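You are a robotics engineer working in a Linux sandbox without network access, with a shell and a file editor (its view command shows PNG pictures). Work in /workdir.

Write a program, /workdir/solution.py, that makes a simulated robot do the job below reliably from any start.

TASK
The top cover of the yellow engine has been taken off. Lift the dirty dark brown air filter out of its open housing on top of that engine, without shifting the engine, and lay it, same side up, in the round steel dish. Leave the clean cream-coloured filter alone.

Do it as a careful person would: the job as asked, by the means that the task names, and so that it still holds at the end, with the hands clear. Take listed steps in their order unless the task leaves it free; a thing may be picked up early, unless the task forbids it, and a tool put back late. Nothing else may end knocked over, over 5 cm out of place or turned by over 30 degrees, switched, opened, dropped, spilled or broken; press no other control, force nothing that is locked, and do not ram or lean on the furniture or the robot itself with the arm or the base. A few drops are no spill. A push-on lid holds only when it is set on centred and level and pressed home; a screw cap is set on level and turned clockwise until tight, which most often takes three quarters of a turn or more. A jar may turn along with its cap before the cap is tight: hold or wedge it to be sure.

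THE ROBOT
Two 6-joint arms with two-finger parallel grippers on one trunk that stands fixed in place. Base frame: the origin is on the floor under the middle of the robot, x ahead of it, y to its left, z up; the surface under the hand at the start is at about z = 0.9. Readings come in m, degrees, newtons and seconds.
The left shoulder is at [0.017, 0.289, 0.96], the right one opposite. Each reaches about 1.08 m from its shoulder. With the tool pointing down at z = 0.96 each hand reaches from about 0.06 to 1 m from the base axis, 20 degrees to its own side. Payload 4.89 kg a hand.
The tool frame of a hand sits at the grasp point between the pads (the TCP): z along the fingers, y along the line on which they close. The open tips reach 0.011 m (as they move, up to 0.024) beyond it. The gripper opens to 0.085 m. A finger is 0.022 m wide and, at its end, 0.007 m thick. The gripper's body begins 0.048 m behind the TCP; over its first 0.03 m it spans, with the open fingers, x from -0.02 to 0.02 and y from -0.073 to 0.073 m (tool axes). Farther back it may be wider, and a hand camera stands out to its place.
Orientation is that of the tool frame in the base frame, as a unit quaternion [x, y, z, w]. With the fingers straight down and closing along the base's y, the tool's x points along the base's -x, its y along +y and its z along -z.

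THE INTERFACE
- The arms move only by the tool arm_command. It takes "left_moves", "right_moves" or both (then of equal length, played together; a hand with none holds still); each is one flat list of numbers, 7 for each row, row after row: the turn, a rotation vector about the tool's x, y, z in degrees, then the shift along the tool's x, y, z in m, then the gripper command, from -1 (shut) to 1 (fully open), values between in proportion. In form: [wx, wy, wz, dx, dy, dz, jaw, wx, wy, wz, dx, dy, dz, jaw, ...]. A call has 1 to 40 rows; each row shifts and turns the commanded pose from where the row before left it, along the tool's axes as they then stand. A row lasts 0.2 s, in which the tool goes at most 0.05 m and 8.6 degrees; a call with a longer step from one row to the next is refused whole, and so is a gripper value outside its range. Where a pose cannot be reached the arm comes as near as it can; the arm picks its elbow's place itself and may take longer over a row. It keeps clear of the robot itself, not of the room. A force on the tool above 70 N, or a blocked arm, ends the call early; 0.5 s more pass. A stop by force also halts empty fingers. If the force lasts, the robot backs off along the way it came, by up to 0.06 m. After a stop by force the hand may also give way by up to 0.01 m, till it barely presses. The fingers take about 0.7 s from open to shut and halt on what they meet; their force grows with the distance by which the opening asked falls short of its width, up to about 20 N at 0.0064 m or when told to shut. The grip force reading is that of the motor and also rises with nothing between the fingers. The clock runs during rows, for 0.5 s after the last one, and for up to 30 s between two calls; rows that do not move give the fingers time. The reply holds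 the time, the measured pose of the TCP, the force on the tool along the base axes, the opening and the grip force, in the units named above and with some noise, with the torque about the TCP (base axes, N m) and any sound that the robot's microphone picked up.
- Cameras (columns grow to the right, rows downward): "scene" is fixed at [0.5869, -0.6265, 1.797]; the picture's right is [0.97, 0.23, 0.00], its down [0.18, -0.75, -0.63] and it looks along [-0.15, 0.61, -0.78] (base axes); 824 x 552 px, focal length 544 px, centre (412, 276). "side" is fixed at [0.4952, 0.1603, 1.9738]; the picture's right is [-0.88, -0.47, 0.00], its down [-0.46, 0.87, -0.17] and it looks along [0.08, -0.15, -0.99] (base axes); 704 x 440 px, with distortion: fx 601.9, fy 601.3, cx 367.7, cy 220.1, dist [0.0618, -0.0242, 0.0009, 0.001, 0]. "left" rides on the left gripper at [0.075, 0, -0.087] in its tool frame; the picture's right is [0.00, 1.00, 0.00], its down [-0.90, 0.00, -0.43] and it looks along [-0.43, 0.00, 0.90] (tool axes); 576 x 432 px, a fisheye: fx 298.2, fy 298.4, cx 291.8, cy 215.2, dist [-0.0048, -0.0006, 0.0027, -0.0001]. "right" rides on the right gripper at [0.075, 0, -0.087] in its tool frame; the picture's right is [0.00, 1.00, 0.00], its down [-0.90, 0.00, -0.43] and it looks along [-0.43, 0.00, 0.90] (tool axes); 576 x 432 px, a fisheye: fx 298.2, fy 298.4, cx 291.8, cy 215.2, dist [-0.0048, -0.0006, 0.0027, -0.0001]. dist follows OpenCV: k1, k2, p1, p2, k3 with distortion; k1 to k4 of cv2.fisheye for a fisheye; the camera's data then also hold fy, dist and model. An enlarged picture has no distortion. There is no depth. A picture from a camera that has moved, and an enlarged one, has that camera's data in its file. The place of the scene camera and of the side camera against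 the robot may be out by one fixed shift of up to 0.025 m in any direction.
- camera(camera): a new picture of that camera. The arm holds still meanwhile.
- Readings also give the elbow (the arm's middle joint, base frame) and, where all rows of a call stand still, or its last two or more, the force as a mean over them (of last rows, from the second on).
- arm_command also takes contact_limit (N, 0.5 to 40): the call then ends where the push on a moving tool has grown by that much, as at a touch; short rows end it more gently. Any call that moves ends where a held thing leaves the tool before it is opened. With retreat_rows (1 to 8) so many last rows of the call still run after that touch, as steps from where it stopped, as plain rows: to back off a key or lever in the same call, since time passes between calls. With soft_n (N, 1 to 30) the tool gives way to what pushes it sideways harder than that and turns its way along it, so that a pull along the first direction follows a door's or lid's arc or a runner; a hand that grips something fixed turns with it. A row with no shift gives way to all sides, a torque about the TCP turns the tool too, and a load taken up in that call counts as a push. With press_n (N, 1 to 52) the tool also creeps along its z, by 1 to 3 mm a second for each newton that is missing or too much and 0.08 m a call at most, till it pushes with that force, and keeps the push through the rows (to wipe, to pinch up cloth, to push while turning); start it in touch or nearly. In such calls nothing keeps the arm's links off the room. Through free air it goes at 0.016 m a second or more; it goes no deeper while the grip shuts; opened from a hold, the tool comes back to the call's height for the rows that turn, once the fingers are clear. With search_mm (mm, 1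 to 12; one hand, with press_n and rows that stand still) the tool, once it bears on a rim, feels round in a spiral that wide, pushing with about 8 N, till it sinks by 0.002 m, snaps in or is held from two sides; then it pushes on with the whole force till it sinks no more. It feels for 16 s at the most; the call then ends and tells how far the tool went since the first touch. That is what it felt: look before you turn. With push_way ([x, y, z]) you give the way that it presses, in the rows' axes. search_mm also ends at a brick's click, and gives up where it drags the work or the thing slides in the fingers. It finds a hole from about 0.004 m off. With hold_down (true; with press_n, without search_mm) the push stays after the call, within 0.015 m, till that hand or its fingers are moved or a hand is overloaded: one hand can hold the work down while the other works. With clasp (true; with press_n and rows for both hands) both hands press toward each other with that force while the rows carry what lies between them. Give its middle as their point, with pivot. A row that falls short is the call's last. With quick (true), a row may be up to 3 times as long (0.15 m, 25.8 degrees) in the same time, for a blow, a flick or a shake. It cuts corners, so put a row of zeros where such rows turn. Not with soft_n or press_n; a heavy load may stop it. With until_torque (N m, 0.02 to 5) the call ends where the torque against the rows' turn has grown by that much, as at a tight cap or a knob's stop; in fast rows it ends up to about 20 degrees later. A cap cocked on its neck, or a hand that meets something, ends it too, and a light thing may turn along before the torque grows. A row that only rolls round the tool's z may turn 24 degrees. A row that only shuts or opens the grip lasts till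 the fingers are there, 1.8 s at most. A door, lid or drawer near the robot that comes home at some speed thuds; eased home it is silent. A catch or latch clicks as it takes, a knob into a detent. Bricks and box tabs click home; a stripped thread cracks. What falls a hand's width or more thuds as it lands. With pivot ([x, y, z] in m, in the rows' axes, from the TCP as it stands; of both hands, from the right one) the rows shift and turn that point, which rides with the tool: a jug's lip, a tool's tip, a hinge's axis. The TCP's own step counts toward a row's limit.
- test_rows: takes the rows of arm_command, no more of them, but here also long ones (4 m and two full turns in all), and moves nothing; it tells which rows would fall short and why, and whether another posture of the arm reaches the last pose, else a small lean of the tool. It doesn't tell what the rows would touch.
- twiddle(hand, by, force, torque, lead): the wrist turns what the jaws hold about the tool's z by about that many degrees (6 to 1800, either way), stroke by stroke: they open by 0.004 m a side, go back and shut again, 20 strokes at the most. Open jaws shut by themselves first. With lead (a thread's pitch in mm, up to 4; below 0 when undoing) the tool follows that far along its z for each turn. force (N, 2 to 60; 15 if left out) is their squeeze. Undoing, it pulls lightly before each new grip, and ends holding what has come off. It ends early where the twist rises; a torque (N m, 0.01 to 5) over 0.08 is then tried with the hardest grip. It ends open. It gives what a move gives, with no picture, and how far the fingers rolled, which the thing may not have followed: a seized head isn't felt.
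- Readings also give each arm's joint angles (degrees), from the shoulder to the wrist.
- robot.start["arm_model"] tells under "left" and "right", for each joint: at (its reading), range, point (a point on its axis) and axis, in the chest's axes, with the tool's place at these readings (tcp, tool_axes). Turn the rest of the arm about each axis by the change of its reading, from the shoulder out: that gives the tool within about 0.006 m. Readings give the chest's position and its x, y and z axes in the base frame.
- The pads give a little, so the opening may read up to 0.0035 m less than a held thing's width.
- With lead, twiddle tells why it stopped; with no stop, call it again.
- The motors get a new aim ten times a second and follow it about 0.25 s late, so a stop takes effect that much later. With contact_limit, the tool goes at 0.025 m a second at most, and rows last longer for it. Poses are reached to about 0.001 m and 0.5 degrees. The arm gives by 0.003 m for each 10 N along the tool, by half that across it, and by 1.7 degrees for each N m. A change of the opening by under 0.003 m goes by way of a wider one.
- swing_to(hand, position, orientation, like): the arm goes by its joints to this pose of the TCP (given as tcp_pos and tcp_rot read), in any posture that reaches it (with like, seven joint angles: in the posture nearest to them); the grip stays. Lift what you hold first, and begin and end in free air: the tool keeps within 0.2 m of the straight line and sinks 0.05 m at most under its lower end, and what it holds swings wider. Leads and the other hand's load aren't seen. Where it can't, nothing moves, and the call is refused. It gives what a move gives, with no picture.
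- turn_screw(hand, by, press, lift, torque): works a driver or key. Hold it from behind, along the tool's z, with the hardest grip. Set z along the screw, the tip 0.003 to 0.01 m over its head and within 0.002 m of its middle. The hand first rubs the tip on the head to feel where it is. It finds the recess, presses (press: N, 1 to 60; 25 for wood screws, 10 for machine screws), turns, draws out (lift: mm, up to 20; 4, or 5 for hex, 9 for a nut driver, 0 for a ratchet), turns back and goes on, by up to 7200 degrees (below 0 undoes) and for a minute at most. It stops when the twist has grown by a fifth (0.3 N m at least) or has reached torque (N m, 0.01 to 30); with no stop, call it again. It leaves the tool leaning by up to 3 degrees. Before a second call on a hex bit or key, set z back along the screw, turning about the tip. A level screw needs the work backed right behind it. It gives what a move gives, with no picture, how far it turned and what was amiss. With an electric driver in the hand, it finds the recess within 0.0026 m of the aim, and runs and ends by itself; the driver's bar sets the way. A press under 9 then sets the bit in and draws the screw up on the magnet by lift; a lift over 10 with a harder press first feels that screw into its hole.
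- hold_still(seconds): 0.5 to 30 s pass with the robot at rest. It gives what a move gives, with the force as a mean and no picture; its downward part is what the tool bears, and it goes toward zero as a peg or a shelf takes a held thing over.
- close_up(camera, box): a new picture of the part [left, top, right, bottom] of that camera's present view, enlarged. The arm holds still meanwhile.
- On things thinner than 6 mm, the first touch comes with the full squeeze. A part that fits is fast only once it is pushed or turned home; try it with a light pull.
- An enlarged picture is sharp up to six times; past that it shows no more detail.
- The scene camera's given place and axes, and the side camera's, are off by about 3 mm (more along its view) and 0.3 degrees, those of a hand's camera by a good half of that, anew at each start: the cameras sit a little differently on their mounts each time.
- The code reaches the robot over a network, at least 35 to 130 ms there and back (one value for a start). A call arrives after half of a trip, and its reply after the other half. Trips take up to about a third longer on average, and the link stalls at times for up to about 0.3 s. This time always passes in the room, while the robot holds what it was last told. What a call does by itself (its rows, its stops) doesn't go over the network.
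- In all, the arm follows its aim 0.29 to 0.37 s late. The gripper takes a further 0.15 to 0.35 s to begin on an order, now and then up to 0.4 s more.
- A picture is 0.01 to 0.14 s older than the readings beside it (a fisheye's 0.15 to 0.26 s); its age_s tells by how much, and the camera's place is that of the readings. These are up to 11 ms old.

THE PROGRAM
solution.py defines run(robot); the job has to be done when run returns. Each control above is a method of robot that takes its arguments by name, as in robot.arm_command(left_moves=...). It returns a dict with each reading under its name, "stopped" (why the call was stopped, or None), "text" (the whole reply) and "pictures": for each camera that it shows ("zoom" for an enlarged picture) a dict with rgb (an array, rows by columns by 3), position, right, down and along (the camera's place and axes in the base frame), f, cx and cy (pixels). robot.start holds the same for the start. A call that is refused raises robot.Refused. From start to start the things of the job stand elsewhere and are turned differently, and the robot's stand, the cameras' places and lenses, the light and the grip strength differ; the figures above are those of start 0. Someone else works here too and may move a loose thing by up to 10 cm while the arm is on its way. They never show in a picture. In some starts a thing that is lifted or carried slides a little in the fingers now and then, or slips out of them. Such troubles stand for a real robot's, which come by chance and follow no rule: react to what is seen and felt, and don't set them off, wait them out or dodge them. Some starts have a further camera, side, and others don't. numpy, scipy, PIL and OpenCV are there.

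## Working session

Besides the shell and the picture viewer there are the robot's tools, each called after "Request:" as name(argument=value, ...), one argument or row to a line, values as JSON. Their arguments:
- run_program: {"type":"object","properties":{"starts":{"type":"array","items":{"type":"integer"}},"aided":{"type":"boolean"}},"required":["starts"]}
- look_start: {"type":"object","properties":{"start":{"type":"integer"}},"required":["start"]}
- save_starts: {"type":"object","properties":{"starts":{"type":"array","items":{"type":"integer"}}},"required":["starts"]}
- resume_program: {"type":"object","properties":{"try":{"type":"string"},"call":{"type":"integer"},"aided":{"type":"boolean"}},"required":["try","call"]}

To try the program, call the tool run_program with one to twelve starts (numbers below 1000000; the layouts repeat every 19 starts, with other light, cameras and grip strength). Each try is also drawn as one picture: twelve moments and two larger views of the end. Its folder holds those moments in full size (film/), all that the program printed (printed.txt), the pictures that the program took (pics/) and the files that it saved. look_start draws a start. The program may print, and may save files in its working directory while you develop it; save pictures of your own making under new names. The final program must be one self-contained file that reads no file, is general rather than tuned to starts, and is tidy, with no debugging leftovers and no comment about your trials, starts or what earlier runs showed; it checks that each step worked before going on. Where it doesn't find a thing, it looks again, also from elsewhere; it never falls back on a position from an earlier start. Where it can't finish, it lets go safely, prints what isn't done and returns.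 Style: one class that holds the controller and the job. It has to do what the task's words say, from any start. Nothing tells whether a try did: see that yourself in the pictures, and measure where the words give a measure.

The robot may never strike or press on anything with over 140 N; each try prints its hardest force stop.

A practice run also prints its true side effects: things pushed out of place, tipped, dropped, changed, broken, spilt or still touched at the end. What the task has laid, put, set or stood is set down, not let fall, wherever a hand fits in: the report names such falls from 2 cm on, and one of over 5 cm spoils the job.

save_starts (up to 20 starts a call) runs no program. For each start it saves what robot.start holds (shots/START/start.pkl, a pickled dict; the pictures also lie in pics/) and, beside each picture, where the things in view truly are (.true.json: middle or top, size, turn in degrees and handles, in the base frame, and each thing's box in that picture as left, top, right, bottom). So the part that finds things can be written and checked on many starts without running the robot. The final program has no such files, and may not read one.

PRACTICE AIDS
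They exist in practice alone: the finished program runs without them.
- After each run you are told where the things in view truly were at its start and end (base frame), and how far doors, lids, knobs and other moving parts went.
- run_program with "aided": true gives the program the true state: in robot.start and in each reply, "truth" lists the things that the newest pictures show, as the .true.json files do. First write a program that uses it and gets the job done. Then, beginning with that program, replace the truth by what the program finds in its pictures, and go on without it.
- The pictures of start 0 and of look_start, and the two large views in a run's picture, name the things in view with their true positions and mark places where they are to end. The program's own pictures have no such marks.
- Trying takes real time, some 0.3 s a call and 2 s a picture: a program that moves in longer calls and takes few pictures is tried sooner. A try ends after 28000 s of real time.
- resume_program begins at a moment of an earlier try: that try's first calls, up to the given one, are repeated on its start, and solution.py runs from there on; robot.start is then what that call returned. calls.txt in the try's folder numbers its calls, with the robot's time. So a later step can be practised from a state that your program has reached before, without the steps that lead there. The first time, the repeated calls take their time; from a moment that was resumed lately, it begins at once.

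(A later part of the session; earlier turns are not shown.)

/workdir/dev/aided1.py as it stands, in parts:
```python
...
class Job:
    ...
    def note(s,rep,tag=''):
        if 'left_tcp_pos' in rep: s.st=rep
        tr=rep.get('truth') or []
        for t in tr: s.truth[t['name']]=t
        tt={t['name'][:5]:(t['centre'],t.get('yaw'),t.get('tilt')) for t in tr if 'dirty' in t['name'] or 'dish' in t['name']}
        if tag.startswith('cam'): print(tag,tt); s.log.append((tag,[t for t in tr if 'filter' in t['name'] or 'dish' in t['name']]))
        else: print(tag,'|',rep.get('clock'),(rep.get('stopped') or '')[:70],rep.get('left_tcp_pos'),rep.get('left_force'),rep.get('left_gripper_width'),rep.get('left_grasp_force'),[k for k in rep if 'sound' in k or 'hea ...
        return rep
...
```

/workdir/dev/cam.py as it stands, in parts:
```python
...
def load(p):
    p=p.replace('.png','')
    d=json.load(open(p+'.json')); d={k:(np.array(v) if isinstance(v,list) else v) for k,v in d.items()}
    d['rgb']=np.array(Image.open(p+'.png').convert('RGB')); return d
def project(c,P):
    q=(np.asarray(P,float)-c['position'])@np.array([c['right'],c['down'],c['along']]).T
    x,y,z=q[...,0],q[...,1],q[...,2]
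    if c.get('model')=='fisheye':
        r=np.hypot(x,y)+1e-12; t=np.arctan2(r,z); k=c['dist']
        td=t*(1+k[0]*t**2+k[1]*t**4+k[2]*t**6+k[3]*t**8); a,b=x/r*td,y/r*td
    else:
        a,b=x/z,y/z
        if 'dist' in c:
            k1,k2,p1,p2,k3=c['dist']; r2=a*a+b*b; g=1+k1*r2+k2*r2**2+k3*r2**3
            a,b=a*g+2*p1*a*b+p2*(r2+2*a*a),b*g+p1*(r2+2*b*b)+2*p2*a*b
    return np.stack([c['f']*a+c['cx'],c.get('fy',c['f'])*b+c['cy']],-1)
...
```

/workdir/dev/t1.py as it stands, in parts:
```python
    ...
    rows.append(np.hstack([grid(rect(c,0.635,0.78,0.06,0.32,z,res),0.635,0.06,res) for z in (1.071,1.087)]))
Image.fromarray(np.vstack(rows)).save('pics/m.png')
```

```bash
cd /workdir; cat > dev/t2.py <<'EOF'
import sys,pickle; sys.path.insert(0,'dev')
from cam import *
D=pickle.load(open('runs/005_start13/data.pkl','rb'))
out=[]
for tag,p,tr,st in D[1:4]:
    c=p['zoom']; t=np.array(st['left_tcp_pos']); res=0.0005
    xs=np.arange(-0.13,0.13,res); zs=np.arange(0.26,-0.04,-res)
    Z,X=np.meshgrid(zs,xs,indexing='ij')
    uv=project(c,np.stack([t[0]+X,t[1]+0*X,t[2]+Z],-1)).astype(np.float32)
    im=cv2.remap(c['rgb'],uv[...,0],uv[...,1],cv2.INTER_CUBIC); im=(255*(im/255.)**0.6).astype(np.uint8)
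    for v in np.arange(-0.12,0.13,0.02):
        k=int((v+0.13)/res); im[::4,k]=(255,0,0); cv2.putText(im,f'{v*100:.0f}',(k,595),0,0.4,(255,255,0))
    for v in np.arange(-0.02,0.26,0.02):
        k=int((0.26-v)/res); im[k,::4]=(255,0,0); cv2.putText(im,f'{v*100:.0f}',(0,k),0,0.4,(255,255,0))
    out.append(im); print(c['position']-t)
Image.fromarray(np.hstack(out)).save('pics/m.png')
EOF
python3 dev/t2.py
```

```text
[ 0.0484 -0.4617  0.0906]
[ 0.0471 -0.4664  0.0865]
[ 0.047  -0.4664  0.0865]
```

View /workdir/pics/m.png

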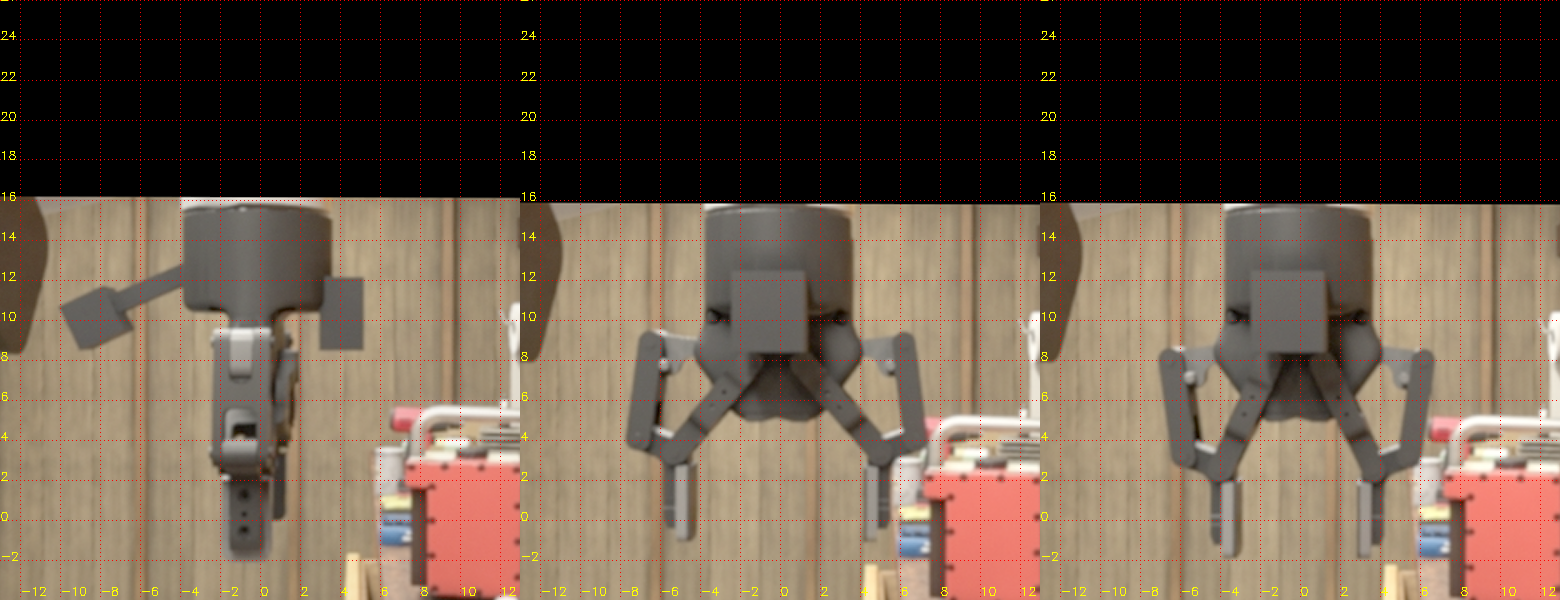

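```bash
cd /workdir; cat > dev/data.py <<'EOF'
import sys,pickle,glob,json,os; sys.path.insert(0,'/workdir/dev')
from cam import *
def starts():
    for s in sorted(int(os.path.basename(p)) for p in glob.glob('/workdir/shots/*')):
        d=pickle.load(open(f'/workdir/shots/{s}/start.pkl','rb')); T={}
        for f in glob.glob(f'/workdir/shots/{s}/pics/*.true.json'):
            for t in json.load(open(f))['things']: T[t['name']]=t
        yield s,d,T
def run3(s):
    P=f'/workdir/runs/003_start{s}/'; log=json.load(open(P+'log.json'))
    fs=[f for f in sorted(glob.glob(P+'pics/*.png')) if '/000_' not in f]
    for f,(tag,tr) in zip(fs,log): yield f,load(f),{t['name']:t for t in tr}
def run4(s): return pickle.load(open(f'/workdir/runs/004_start{s}/data.pkl','rb'))
EOF
cat > dev/t3.py <<'EOF'
from data import *
def feat(c,P):
    uv=project(c,P); ok=(uv[:,0]>0)&(uv[:,1]>0)&(uv[:,0]<c['rgb'].shape[1]-1)&(uv[:,1]<c['rgb'].shape[0]-1)
    if ok.sum()<3: return np.full(3,np.nan)
    v=cv2.GaussianBlur(c['rgb'],(0,0),1)[uv[ok,1].round().astype(int),uv[ok,0].round().astype(int)]+4.
    return np.median(np.stack([v.mean(1),np.log(v[:,0]/v[:,1]),np.log(v[:,1]/v[:,2])],1),0)
t=np.linspace(0,6.28,60); ring=np.stack([np.cos(t),np.sin(t),0*t],1)
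np.set_printoptions(precision=2,suppress=True,linewidth=200)
R={k:[] for k in ['bench','wall','filter','yellow']}
for s,d,T in starts():
    D=np.array(T['steel parts dish']['centre']); F=np.array(T['dirty air filter']['centre'])
    for cam in ['scene','right']:
        c=d['pictures'][cam]
        R['bench'].append(feat(c,[D[0],D[1],0.9]+ring*0.11)); R['wall'].append(feat(c,[D[0],D[1],0.935]+ring*0.066))
    c=d['pictures']['scene']; R['filter'].append(feat(c,F+ring*0.01)); R['yellow'].append(feat(c,F+[0,0,-0.01]+ring*[0.02,0.08,0]))
for k,v in R.items(): print(k,np.nanpercentile(v,[0,10,50,90,100],axis=0).T.round(2).tolist())
for s in [12,14,15,17,18,9,16,8]:
    out=[]
    for tag,p,tr,st in [d for d in run4(s) if 'zoom' in d[1]][-3:]:
        F=np.array(tr['dirty air filter']['centre']); out+=[feat(p['zoom'],F+ring*0.008),feat(p['zoom'],[F[0],F[1],0.9]+ring*0.07)]
    print(s,*out)
# dish profile
ims=[]
for f,c,tr in list(run3(4))[4:6]:
    D=tr['steel parts dish']['centre']
    for z in (0.942,0.914,0.904):
        r=np.arange(0.04,0.09,0.0002); tt=np.linspace(0,6.28,400); P=np.stack([D[0]+np.outer(r,np.cos(tt)),D[1]+np.outer(r,np.sin(tt)),z+np.outer(r*0,tt)],-1)
        uv=project(c,P).astype(np.float32); im=cv2.remap(c['rgb'],uv[...,0],uv[...,1],cv2.INTER_CUBIC); im[::50,::4]=(255,0,0); ims.append(im)
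Image.fromarray(np.vstack([np.hstack(ims[:3]),np.hstack(ims[3:])])).save('/workdir/pics/m.png')
EOF
cd dev; python3 t3.py
```

```text
bench [[104.83, 121.03, 135.0, 155.28, 165.67], [0.09, 0.14, 0.21, 0.27, 0.3], [0.03, 0.08, 0.15, 0.22, 0.24]]
wall [[91.67, 117.7, 137.67, 168.58, 187.67], [-0.03, 0.01, 0.05, 0.11, 0.21], [-0.01, 0.03, 0.08, 0.13, 0.15]]
filter [[44.0, 52.67, 75.67, 84.3, 106.33], [0.06, 0.14, 0.19, 0.25, 0.28], [0.18, 0.19, 0.26, 0.36, 0.41]]
yellow [[90.0, 93.83, 147.08, 208.85, 227.0], [0.01, 0.06, 0.13, 0.19, 0.21], [0.24, 0.29, 0.4, 0.7, 0.81]]
12 [80.33  0.04  0.08] [106.83   0.27   0.25] [53.33  0.06  0.09] [89.    0.29  0.29] [57.33  0.07  0.11] [90.67  0.3   0.29]
14 [57.33  0.1   0.04] [121.17   0.25   0.2 ] [50.    0.1   0.04] [113.     0.26   0.22] [42.67  0.07  0.03] [94.83  0.28  0.24]
15 [100.67  -0.02  -0.04] [137.     0.2    0.16] [77.   -0.01 -0.03] [118.83   0.22   0.16] [80.17  0.   -0.02] [121.33   0.24   0.19]
17 [90.83  0.06  0.02] [110.33   0.29   0.19] [86.67  0.06  0.02] [117.17   0.3    0.2 ] [59.67  0.1   0.04] [94.17  0.33  0.21]
18 [65.33  0.11  0.19] [95.    0.19  0.14] [54.5   0.12  0.2 ] [98.33  0.2   0.15] [137.83   0.11   0.21] [108.5    0.22   0.16]
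9 [35.    0.18  0.21] [107.33   0.08   0.09] [50.33  0.18  0.22] [100.33   0.1    0.11] [52.83  0.18  0.21] [87.83  0.16  0.15]
16 [45.5   0.19  0.26] [115.67   0.29   0.28] [60.33  0.25  0.31] [115.17   0.31   0.29] [37.17  0.34  0.39] [105.83   0.34   0.3 ]
8 [41.17  0.11  0.17] [115.     0.06   0.09] [59.17  0.11  0.18] [95.67  0.12  0.09] [66.    0.11  0.17] [104.5    0.15   0.13]
```

View /workdir/pics/m.png

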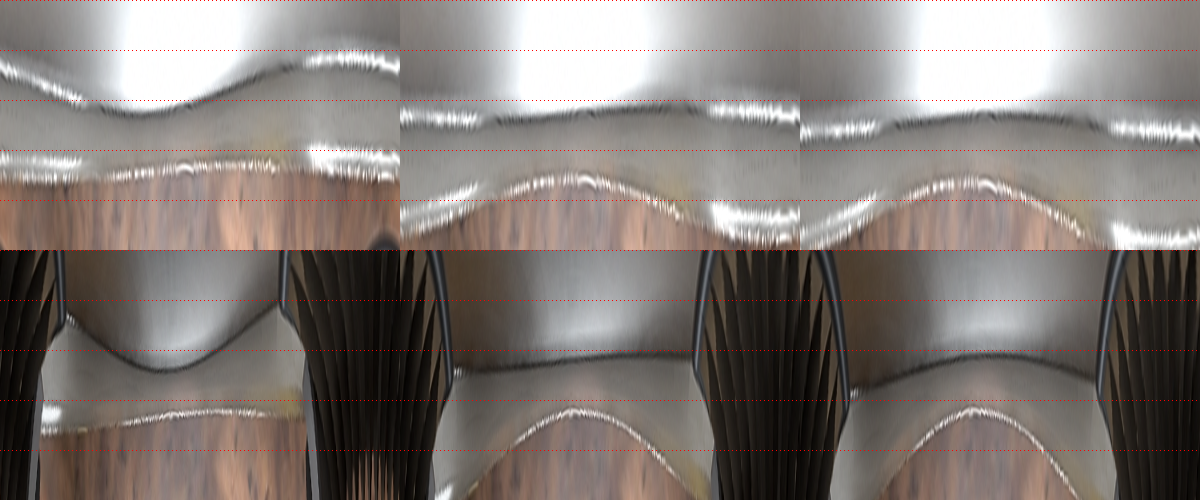

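```bash
cd /workdir; ls; ls dev runs; cat dev/cam.py; cat dev/data.py; cat dev/head.py; cat dev/aided1.py; nproc; free -g
```

```text
dev
pics
runs
shots
solution.py
start0
dev:
aided1.py
cam.py
data.py
drops.py
head.py
mont.py
t1.py
t2.py
t3.py

runs:
002_start0
003_start0
003_start1
003_start2
003_start3
003_start4
003_start5
003_start6
003_start7
004_start10
004_start11
004_start12
004_start13
004_start14
004_start15
004_start16
004_start17
004_start18
004_start22
004_start8
004_start9
005_start13
import numpy as np, json, cv2
from PIL import Image
def load(p):
    p=p.replace('.png','')
    d=json.load(open(p+'.json')); d={k:(np.array(v) if isinstance(v,list) else v) for k,v in d.items()}
    d['rgb']=np.array(Image.open(p+'.png').convert('RGB')); return d
def project(c,P):
    q=(np.asarray(P,float)-c['position'])@np.array([c['right'],c['down'],c['along']]).T
    x,y,z=q[...,0],q[...,1],q[...,2]
    if c.get('model')=='fisheye':
        r=np.hypot(x,y)+1e-12; t=np.arctan2(r,z); k=c['dist']
        td=t*(1+k[0]*t**2+k[1]*t**4+k[2]*t**6+k[3]*t**8); a,b=x/r*td,y/r*td
    else:
        a,b=x/z,y/z
        if 'dist' in c:
            k1,k2,p1,p2,k3=c['dist']; r2=a*a+b*b; g=1+k1*r2+k2*r2**2+k3*r2**3
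            a,b=a*g+2*p1*a*b+p2*(r2+2*a*a),b*g+p1*(r2+2*b*b)+2*p2*a*b
    return np.stack([c['f']*a+c['cx'],c.get('fy',c['f'])*b+c['cy']],-1)
def rect(c,x0,x1,y0,y1,z,res):
    xs=np.arange(x0,x1,res); ys=np.arange(y0,y1,res)
    X,Y=np.meshgrid(xs,ys,indexing='ij')
    uv=project(c,np.stack([X,Y,X*0+z],-1)).astype(np.float32)
    return cv2.remap(c['rgb'],uv[...,0],uv[...,1],cv2.INTER_CUBIC)
def grid(im,x0,y0,res,step=0.01):
    im=im.copy()
    for i in range(int(np.ceil(x0/step)),int((x0+im.shape[0]*res)/step)+1):
        r=int(round((i*step-x0)/res)); cv2.line(im,(0,r),(12,r),(255,0,255),1); cv2.putText(im,f'{i*step:.2f}',(14,r+4),0,0.35,(0,0,255),1)
    for i in range(int(np.ceil(y0/step)),int((y0+im.shape[1]*res)/step)+1):
        r=int(round((i*step-y0)/res)); cv2.line(im,(r,0),(r,12),(255,0,255),1)
        if i%2==0: cv2.putText(im,f'{i*step:.2f}',(r-12,24),0,0.35,(0,0,255),1)
    return im
import sys,pickle,glob,json,os; sys.path.insert(0,'/workdir/dev')
from cam import *
def starts():
    for s in sorted(int(os.path.basename(p)) for p in glob.glob('/workdir/shots/*')):
        d=pickle.load(open(f'/workdir/shots/{s}/start.pkl','rb')); T={}
        for f in glob.glob(f'/workdir/shots/{s}/pics/*.true.json'):
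            for t in json.load(open(f))['things']: T[t['name']]=t
        yield s,d,T
def run3(s):
    P=f'/workdir/runs/003_start{s}/'; log=json.load(open(P+'log.json'))
    fs=[f for f in sorted(glob.glob(P+'pics/*.png')) if '/000_' not in f]
    for f,(tag,tr) in zip(fs,log): yield f,load(f),{t['name']:t for t in tr}
def run4(s): return pickle.load(open(f'/workdir/runs/004_start{s}/data.pkl','rb'))
import numpy as np, json, pickle
from scipy.spatial.transform import Rotation as Rot
DOWN = Rot.from_quat([0,1,0,0])
def ori(yaw,lean=0): return Rot.from_euler('ZY',[yaw,-lean],degrees=True)*DOWN
def tip(w):
    s=(0.0376-(0.085-w)/2)/0.0572
    return 0.011+0.0572*np.sqrt(1-s*s)-0.0431
class Job:
    def __init__(s, robot):
        s.r=robot; s.st=robot.start; s.jaw={'left':1.0,'right':1.0}; s.truth={}; s.log=[]; s.pics=[]
        s.note(robot.start)
    def note(s,rep,tag=''):
        if 'left_tcp_pos' in rep: s.st=rep
        tr=rep.get('truth') or []
        for t in tr: s.truth[t['name']]=t
        tt={t['name'][:5]:(t['centre'],t.get('yaw'),t.get('tilt')) for t in tr if 'dirty' in t['name'] or 'dish' in t['name']}
        if tag.startswith('cam'): s.pics.append((tag,rep['pictures'],{k:dict(v) for k,v in s.truth.items() if 'filter' in k or 'dish' in k},{k:v for k,v in s.st.items() if k.startswith('left')})); s.log.append((tag,[t for t in tr if 'filter' in t['name'] or 'dish' in t['name']]))
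        elif rep.get('stopped'): print(tag,'|',rep.get('clock'),(rep.get('stopped') or '')[:70],rep.get('left_tcp_pos'),rep.get('left_force'),rep.get('left_gripper_width'),rep.get('left_grasp_force'),[k for k in rep if 'sound' in k or 'hear' in k])
        return rep
    def pose(s,h): return np.array(s.st[h+'_tcp_pos']),Rot.from_quat(s.st[h+'_tcp_rot'])
    def rows(s,h,p1,R1,step=0.04):
        p0,R0=s.pose(h); rv=(R0.inv()*R1).as_rotvec()
        n=int(max(1,np.ceil(np.linalg.norm(p1-p0)/step),np.ceil(np.degrees(np.linalg.norm(rv))/7)))
        out=[]
        for i in range(n):
            Ri=R0*Rot.from_rotvec(rv*i/n)
            out+=list(np.degrees(rv)/n)+list(Ri.inv().apply((p1-p0)/n))+[s.jaw[h]]
        return [float(v) for v in out]
    def go(s,h,p,R=DOWN,step=0.04,**k):
        p=np.array(p,float)
        return s.note(s.r.arm_command(**{h+'_moves':s.rows(h,p,R,step)},**k),f'go {h} {p.round(4)}')
    def grip(s,h,j):
        s.jaw[h]=j
        return s.note(s.r.arm_command(**{h+'_moves':[0,0,0,0,0,0,j]}),f'grip {j}')
    def cam(s,c): return s.note(s.r.camera(camera=c),'cam '+c)
    def F(s): t=s.truth['dirty air filter']; return np.array(t['centre']),(t['yaw']+180)%180-90
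import numpy as np, json
from scipy.spatial.transform import Rotation as Rot
DOWN = Rot.from_quat([0,1,0,0])
def ori(yaw,lean=0): return Rot.from_euler('ZY',[yaw,-lean],degrees=True)*DOWN
def tip(w):
    s=(0.0376-(0.085-w)/2)/0.0572
    return 0.011+0.0572*np.sqrt(1-s*s)-0.0431
class Job:
    def __init__(s, robot):
        s.r=robot; s.st=robot.start; s.jaw={'left':1.0,'right':1.0}; s.truth={}; s.log=[]
        s.note(robot.start)
    def note(s,rep,tag=''):
        if 'left_tcp_pos' in rep: s.st=rep
        tr=rep.get('truth') or []
        for t in tr: s.truth[t['name']]=t
        tt={t['name'][:5]:(t['centre'],t.get('yaw'),t.get('tilt')) for t in tr if 'dirty' in t['name'] or 'dish' in t['name']}
        if tag.startswith('cam'): print(tag,tt); s.log.append((tag,[t for t in tr if 'filter' in t['name'] or 'dish' in t['name']]))
        else: print(tag,'|',rep.get('clock'),(rep.get('stopped') or '')[:70],rep.get('left_tcp_pos'),rep.get('left_force'),rep.get('left_gripper_width'),rep.get('left_grasp_force'),[k for k in rep if 'sound' in k or 'hear' in k])
        return rep
    def pose(s,h): return np.array(s.st[h+'_tcp_pos']),Rot.from_quat(s.st[h+'_tcp_rot'])
    def rows(s,h,p1,R1,step=0.04):
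        p0,R0=s.pose(h); rv=(R0.inv()*R1).as_rotvec()
        n=int(max(1,np.ceil(np.linalg.norm(p1-p0)/step),np.ceil(np.degrees(np.linalg.norm(rv))/7)))
        out=[]
        for i in range(n):
            Ri=R0*Rot.from_rotvec(rv*i/n)
            out+=list(np.degrees(rv)/n)+list(Ri.inv().apply((p1-p0)/n))+[s.jaw[h]]
        return [float(v) for v in out]
    def go(s,h,p,R=DOWN,step=0.04,**k):
        p=np.array(p,float)
        return s.note(s.r.arm_command(**{h+'_moves':s.rows(h,p,R,step)},**k),f'go {h} {p.round(4)}')
    def grip(s,h,j):
        s.jaw[h]=j
        return s.note(s.r.arm_command(**{h+'_moves':[0,0,0,0,0,0,j]}),f'grip {j}')
    def cam(s,c): return s.note(s.r.camera(camera=c),'cam '+c)
    def F(s): t=s.truth['dirty air filter']; return np.array(t['centre']),(t['yaw']+180)%180-90
    def run(s):
        try: s.job()
        finally: json.dump(s.log,open('log.json','w'))
    def job(s):
        f0,y=s.F(); L=8 if f0[0]>0.78 else 0
        s.go('right',[0.2,-0.7,1.28],ori(-55))
        p,_=s.pose('left')
        s.go('left',f0+[-0.07,0,0.11],ori(0,L)); s.cam('left')
        for k in range(3):
            f,y=s.F()
            s.go('left',f+[0,0,0.045],ori(y,L)); s.cam('left')
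            if np.linalg.norm(s.F()[0]-f)<0.002: break
            print('MOVED',(s.F()[0]-f0).round(3),s.F()[1])
        s.go('left',f+[0,0,0.045],ori(y,L))
        rep=s.go('left',[f[0],f[1],1.075+tip(0.066)],ori(y,L),step=0.01,contact_limit=4)
        if rep['stopped']:
            print('TOUCH'); s.cam('left')
            p,_=s.pose('left'); s.go('left',p+[0,0,0.001],ori(y,L))
            sg=-np.sign(f[1]-f0[1])
            s.go('left',p+[0,sg*0.014,0.001],ori(y,L),step=0.01,contact_limit=4); s.cam('left')
            f=p+[0,sg*0.014,0]
            s.go('left',[f[0],f[1],1.075+tip(0.066)],ori(y,L),step=0.01,contact_limit=4); s.cam('left')
        s.grip('left',-1); s.cam('left')
        if s.lost(s.go('left',[f[0]-0.01,f[1],1.135],ori(y,L),step=0.015)): return
        s.cam('left')
        d=np.array(s.truth['steel parts dish']['centre'])
        u=(d-f)[:2]; u/=np.linalg.norm(u)
        v=d[:2]-[0.06,0.42]; yaw=np.degrees(np.arctan2(v[1],v[0])+np.arcsin(0.134/np.linalg.norm(v)))
        if s.lost(s.go('left',[*(f[:2]+u*0.22),1.135],ori(yaw/2,L),step=0.03)): return
        s.cam('left')
        if s.lost(s.go('left',[d[0],d[1],1.02],ori(yaw,max(L,8*(np.linalg.norm(v)>0.83))),step=0.03)): return
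        s.cam('left'); s.cam('scene')
        d2=np.array(s.truth['steel parts dish']['centre'])
        if np.linalg.norm(d2-d)>0.002: print('DISH MOVED',d2-d)
        d=d2
        if s.lost(s.go('left',[d[0],d[1],0.975],ori(yaw,L),step=0.03)): return
        s.cam('left')
        d2=np.array(s.truth['steel parts dish']['centre'])
        if np.linalg.norm(d2-d)>0.002: print('DISH MOVED',d2-d)
        if s.lost(s.go('left',[d[0],d[1],0.915],ori(yaw,L),step=0.01,contact_limit=4)): return
        s.cam('left')
        s.grip('left',0.85)
        s.go('left',[d[0],d[1],1.02],ori(yaw,max(L,8*(np.linalg.norm(v)>0.83)))); s.cam('left'); s.cam('scene')
    def lost(s,rep):
        if rep['left_gripper_width']>0.03 and not 'left the tool' in (rep['stopped'] or ''): return False
        print('LOST',rep['text'].split('chest axes')[1]); s.note(s.r.hold_still(seconds=1)); s.cam('left'); s.cam('scene'); s.grip('left',1); s.cam('left'); return True
def run(robot): Job(robot).run()
2
               total        used        free      shared  buff/cache   available
Mem:               3           0           3           0           0           3
Swap:              0           0           0
```

```bash
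cd /workdir; cat dev/drops.py; cat dev/mont.py; cat shots/0/pics/000_left.true.json | head -c 3000; echo; cat shots/0/pics/000_left.json; python3 -c "import cv2,scipy,numpy;print(cv2.__version__,scipy.__version__,numpy.__version__)"
```

```text
import numpy as np, json, pickle
from scipy.spatial.transform import Rotation as Rot
DOWN = Rot.from_quat([0,1,0,0])
def ori(yaw,lean=0): return Rot.from_euler('ZY',[yaw,-lean],degrees=True)*DOWN
def tip(w):
    s=(0.0376-(0.085-w)/2)/0.0572
    return 0.011+0.0572*np.sqrt(1-s*s)-0.0431
class Job:
    def __init__(s, robot):
        s.r=robot; s.st=robot.start; s.jaw={'left':1.0,'right':1.0}; s.truth={}; s.log=[]; s.pics=[]
        s.note(robot.start)
    def note(s,rep,tag=''):
        if 'left_tcp_pos' in rep: s.st=rep
        tr=rep.get('truth') or []
        for t in tr: s.truth[t['name']]=t
        tt={t['name'][:5]:(t['centre'],t.get('yaw'),t.get('tilt')) for t in tr if 'dirty' in t['name'] or 'dish' in t['name']}
        if tag.startswith('cam'): s.pics.append((tag,rep['pictures'],{k:dict(v) for k,v in s.truth.items() if 'filter' in k or 'dish' in k},{k:v for k,v in s.st.items() if k.startswith('left')})); s.log.append((tag,[t for t in tr if 'filter' in t['name'] or 'dish' in t['name']]))
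        elif rep.get('stopped'): print(tag,'|',rep.get('clock'),(rep.get('stopped') or '')[:70],rep.get('left_tcp_pos'),rep.get('left_force'),rep.get('left_gripper_width'),rep.get('left_grasp_force'),[k for k in rep if 'sound' in k or 'hear' in k])
        return rep
    def pose(s,h): return np.array(s.st[h+'_tcp_pos']),Rot.from_quat(s.st[h+'_tcp_rot'])
    def rows(s,h,p1,R1,step=0.04):
        p0,R0=s.pose(h); rv=(R0.inv()*R1).as_rotvec()
        n=int(max(1,np.ceil(np.linalg.norm(p1-p0)/step),np.ceil(np.degrees(np.linalg.norm(rv))/7)))
        out=[]
        for i in range(n):
            Ri=R0*Rot.from_rotvec(rv*i/n)
            out+=list(np.degrees(rv)/n)+list(Ri.inv().apply((p1-p0)/n))+[s.jaw[h]]
        return [float(v) for v in out]
    def go(s,h,p,R=DOWN,step=0.04,**k):
        p=np.array(p,float)
        return s.note(s.r.arm_command(**{h+'_moves':s.rows(h,p,R,step)},**k),f'go {h} {p.round(4)}')
    def grip(s,h,j):
        s.jaw[h]=j
        return s.note(s.r.arm_command(**{h+'_moves':[0,0,0,0,0,0,j]}),f'grip {j}')
    def cam(s,c): return s.note(s.r.camera(camera=c),'cam '+c)
    def F(s): t=s.truth['dirty air filter']; return np.array(t['centre']),(t['yaw']+180)%180-90

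    def zoom(s,P,half=0.075):
        c=s.cam('left')['pictures']['left']
        q=np.array([c['right'],c['down'],c['along']])@(P-c['position']); r=np.hypot(q[0],q[1])+1e-9; t=np.arctan2(r,q[2])
        u,v=c['cx']+c['f']*t*q[0]/r,c['cy']+c['f']*t*q[1]/r; h=c['f']*half/np.linalg.norm(q)
        s.note(s.r.close_up(camera='left',box=[int(max(0,u-h)),int(max(0,v-h)),int(min(575,u+h)),int(min(431,v+h))]),'cam zoom')
    def park(s):
        p,R=s.pose('right'); B=np.array([0.06,-0.42,0]); v=p-B; a=np.degrees(np.arctan2(v[1],v[0])); n=14; d=(-45-a)/n
        Z=Rot.from_euler('z',d,degrees=True)
        row=list(R.inv().apply([0,0,d]))+list(R.inv().apply(Z.apply(v)-v))+[1.0]
        s.note(s.r.arm_command(right_moves=[float(x) for x in row]*n),'park')
    def run(s):
        s.pics.append(('start',s.r.start['pictures'],{k:dict(v) for k,v in s.truth.items() if 'filter' in k or 'dish' in k},{}))
        try: s.job()
        finally: pickle.dump(s.pics,open('data.pkl','wb'))
    def job(s):
        f0,y=s.F(); L=8 if f0[0]>0.78 else 0
        d=np.array(s.truth['steel parts dish']['centre'])
        case={(0.431,-0.029):0,(0.506,-0.005):1,(0.329,-0.101):2,(0.454,-0.187):3,(0.47,-0.206):4,(0.509,-0.168):5,(0.454,-0.248):6,(0.386,-0.188):7,(0.438,-0.114):8,(0.433,-0.09):9,(0.493,-0.33):10,(0.33,0.003):11}[(d[0],d[1])]
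        s.park()
        s.go('left',f0+[-0.07,0,0.11],ori(0,L)); s.zoom(f0)
        for k in range(4):
            f,y=s.F()
            s.go('left',f+[0,0,0.045],ori(y,L)); s.cam('left')
            if np.linalg.norm(s.F()[0]-f)<0.002: break
            print('MOVED',(s.F()[0]-f0).round(3),s.F()[1])
        s.go('left',f+[0,0,0.045],ori(y,L)); z=1.096
        rep=s.go('left',[f[0],f[1],z],ori(y,L),step=0.01,contact_limit=4)
        if rep['stopped']:
            p,_=s.pose('left'); s.go('left',p+[0,0,0.001],ori(y,L))
            sg=-np.sign(f[1]-f0[1]); f=p+[0,sg*0.014,0.001]
            s.go('left',f,ori(y,L),step=0.01,contact_limit=4)
            s.go('left',[f[0],f[1],z],ori(y,L),step=0.01,contact_limit=4)
        s.grip('left',-1)
        s.go('left',[f[0]-0.005,f[1],1.135],ori(y,L),step=0.015)
        u=(d-f)[:2]; u/=np.linalg.norm(u)
        v=d[:2]-[0.06,0.42]; yaw=np.degrees(np.arctan2(v[1],v[0])+np.arcsin(0.134/np.linalg.norm(v)))
        if case<7:
            dx=[0.03,0.045,0.055,0.062,0.07,0.078,0.088][case]
            s.go('left',[*(f[:2]+u*(f[0]-f0[0]+dx)/abs(u[0])),1.135],ori(-8,L))
        else:
            s.go('left',[*(f[:2]+u*0.2),1.135],ori(yaw/2,L))
            off,z=[(0.085,1.03),(0.073,1.03),(0.06,1.03),(0.045,1.0),(0.02,1.1)][case-7]
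            s.go('left',[*(d[:2]-u*off),z],ori(yaw,L))
        s.grip('left',1); s.cam('left'); s.cam('scene')
        f,y=s.F(); print('case',case,'lands',(f-[f0[0],f0[1],0]).round(3),(f-d).round(3),s.truth['dirty air filter'])
        v=f[:2]-[0.06,0.42]; far=np.linalg.norm(v); yaw=np.degrees(np.arctan2(v[1],v[0])+np.arcsin(0.134/far)); L=max(0,(far-0.74)*220)
        Z=Rot.from_euler('z',yaw,degrees=True); p,_=s.pose('left'); s.go('left',[p[0],p[1],1.15],ori(yaw,L))
        for o,dy in (([0,0,0],0),([-0.09,0.07,0],-25),([-0.09,-0.09,0],35)):
            s.go('left',np.array([f[0],f[1],1.15])+Z.apply(o),ori(yaw+dy,L)); s.zoom(f)
        s.cam('scene')
        if case==11:
            s.go('left',[0.45,0.05,1.2],ori(0,0)); s.go('right',[0.45,-0.45,1.28],ori(40,0)); s.go('right',[0.45,-0.3,1.33],ori(90,65)); s.cam('right')
            s.go('left',[0.45,0.05,1.2],ori(-90,0)); s.cam('right'); s.grip('left',0.5); s.cam('right')
def run(robot): Job(robot).run()
import sys,glob
from PIL import Image, ImageDraw
def mont(files,out,cols=3,w=576,h=432):
    rows=(len(files)+cols-1)//cols
    W=Image.new('RGB',(w*cols,h*rows))
    for i,f in enumerate(files):
        im=Image.open(f).convert('RGB'); im.thumbnail((w,h)); ImageDraw.Draw(im).text((3,3),f[-32:],fill=(255,255,0))
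        W.paste(im,((i%cols)*w,(i//cols)*h))
    W.save(out)
if __name__=='__main__': mont(sys.argv[2:],sys.argv[1])
{"time_s": 0.0, "things": [{"name": "dirty air filter", "centre": [0.707, 0.19, 1.081], "size": [0.07, 0.048, 0.02], "yaw": -90.0, "tilt": 0, "foot_top_z": [1.071, 1.091], "box": [295, 339, 347, 370]}, {"name": "steel parts dish", "centre": [0.448, -0.296, 0.921], "size": [0.15, 0.146, 0.042], "yaw": 82.0, "tilt": 0, "foot_top_z": [0.9, 0.942], "box": [12, 104, 82, 197]}, {"name": "spray button", "centre": [0.501, 0.267, 1.102], "handles": [[0.501, 0.267, 1.109]], "moves": "slides", "axis": [0.0, 0.0, -1.0], "now": -0.0, "shut_open": [0.0, 0.003], "box": [405, 220, 425, 240]}, {"name": "penetrating oil spray", "centre": [0.501, 0.267, 0.998], "size": [0.067, 0.067, 0.197], "yaw": -28.0, "tilt": 0, "foot_top_z": [0.9, 1.097], "box": [346, 147, 431, 241]}, {"name": "small washer", "centre": [0.662, 0.381, 1.09], "size": [0.014, 0.014, 0.003], "yaw": -90.0, "tilt": 0, "foot_top_z": [1.088, 1.091]}, {"name": "steel shim plate", "centre": [0.661, 0.379, 1.087], "size": [0.079, 0.029, 0.002], "yaw": -90.0, "tilt": 0, "foot_top_z": [1.086, 1.088], "box": [464, 318, 480, 331]}, {"name": "small washer", "centre": [0.665, 0.402, 1.09], "size": [0.014, 0.014, 0.003], "yaw": -90.0, "tilt": 0, "foot_top_z": [1.088, 1.091]}, {"name": "yellow two-stroke engine", "centre": [0.708, 0.236, 0.999], "size": [0.382, 0.134, 0.199], "yaw": -90.0, "tilt": 0, "foot_top_z": [0.9, 1.099], "box": [215, 248, 487, 377]}, {"name": "flywheel", "centre": [0.781, 0.17, 0.98], "moves": "turns", "axis": [1.0, 0.0, 0.0], "pivot": [0.78, 0.17, 0.98], "now": -0.0, "shut_open": [0.0, 360.0]}, {"name": "nylon door glide", "centre": [0.58, -0.135, 0.916], "size": [0.032, 0.022, 0.03], "yaw": -90.0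, "tilt": 90, "foot_top_z": [0.9, 0.932], "box": [118, 208, 140, 227]}, {"name": "timber block", "centre": [0.719, 0.34, 0.954], "size": [0.038, 0.089, 0.109], "yaw": -90.0, "tilt": 0, "foot_top_z": [0.9, 1.009]}]}
{"position": [0.3756, 0.1492, 1.3338], "right": [0.0002, 1.0, 0.0001], "down": [0.9027, -0.0002, 0.4304], "along": [0.4304, -0.0, -0.9027], "f": 298.2, "cx": 291.8, "cy": 215.2, "fy": 298.4, "dist": [-0.0048, -0.0006, 0.0027, -0.0001], "model": "fisheye", "age_s": 0.239}4.12.0 1.16.1 2.3.5
```

```bash
cd /workdir; ls runs/003_start0/pics; python3 dev/mont.py pics/m1.png runs/003_start0/pics/*_left.png
```

```text
000_left.json
000_left.png
000_right.json
000_right.png
000_scene.json
000_scene.png
000_side.json
000_side.png
004_left.json
004_left.png
006_left.json
006_left.png
011_left.json
011_left.png
013_left.json
013_left.png
015_left.json
015_left.png
018_left.json
018_left.png
019_scene.json
019_scene.png
021_left.json
021_left.png
023_left.json
023_left.png
027_left.json
027_left.png
028_scene.json
028_scene.png
```

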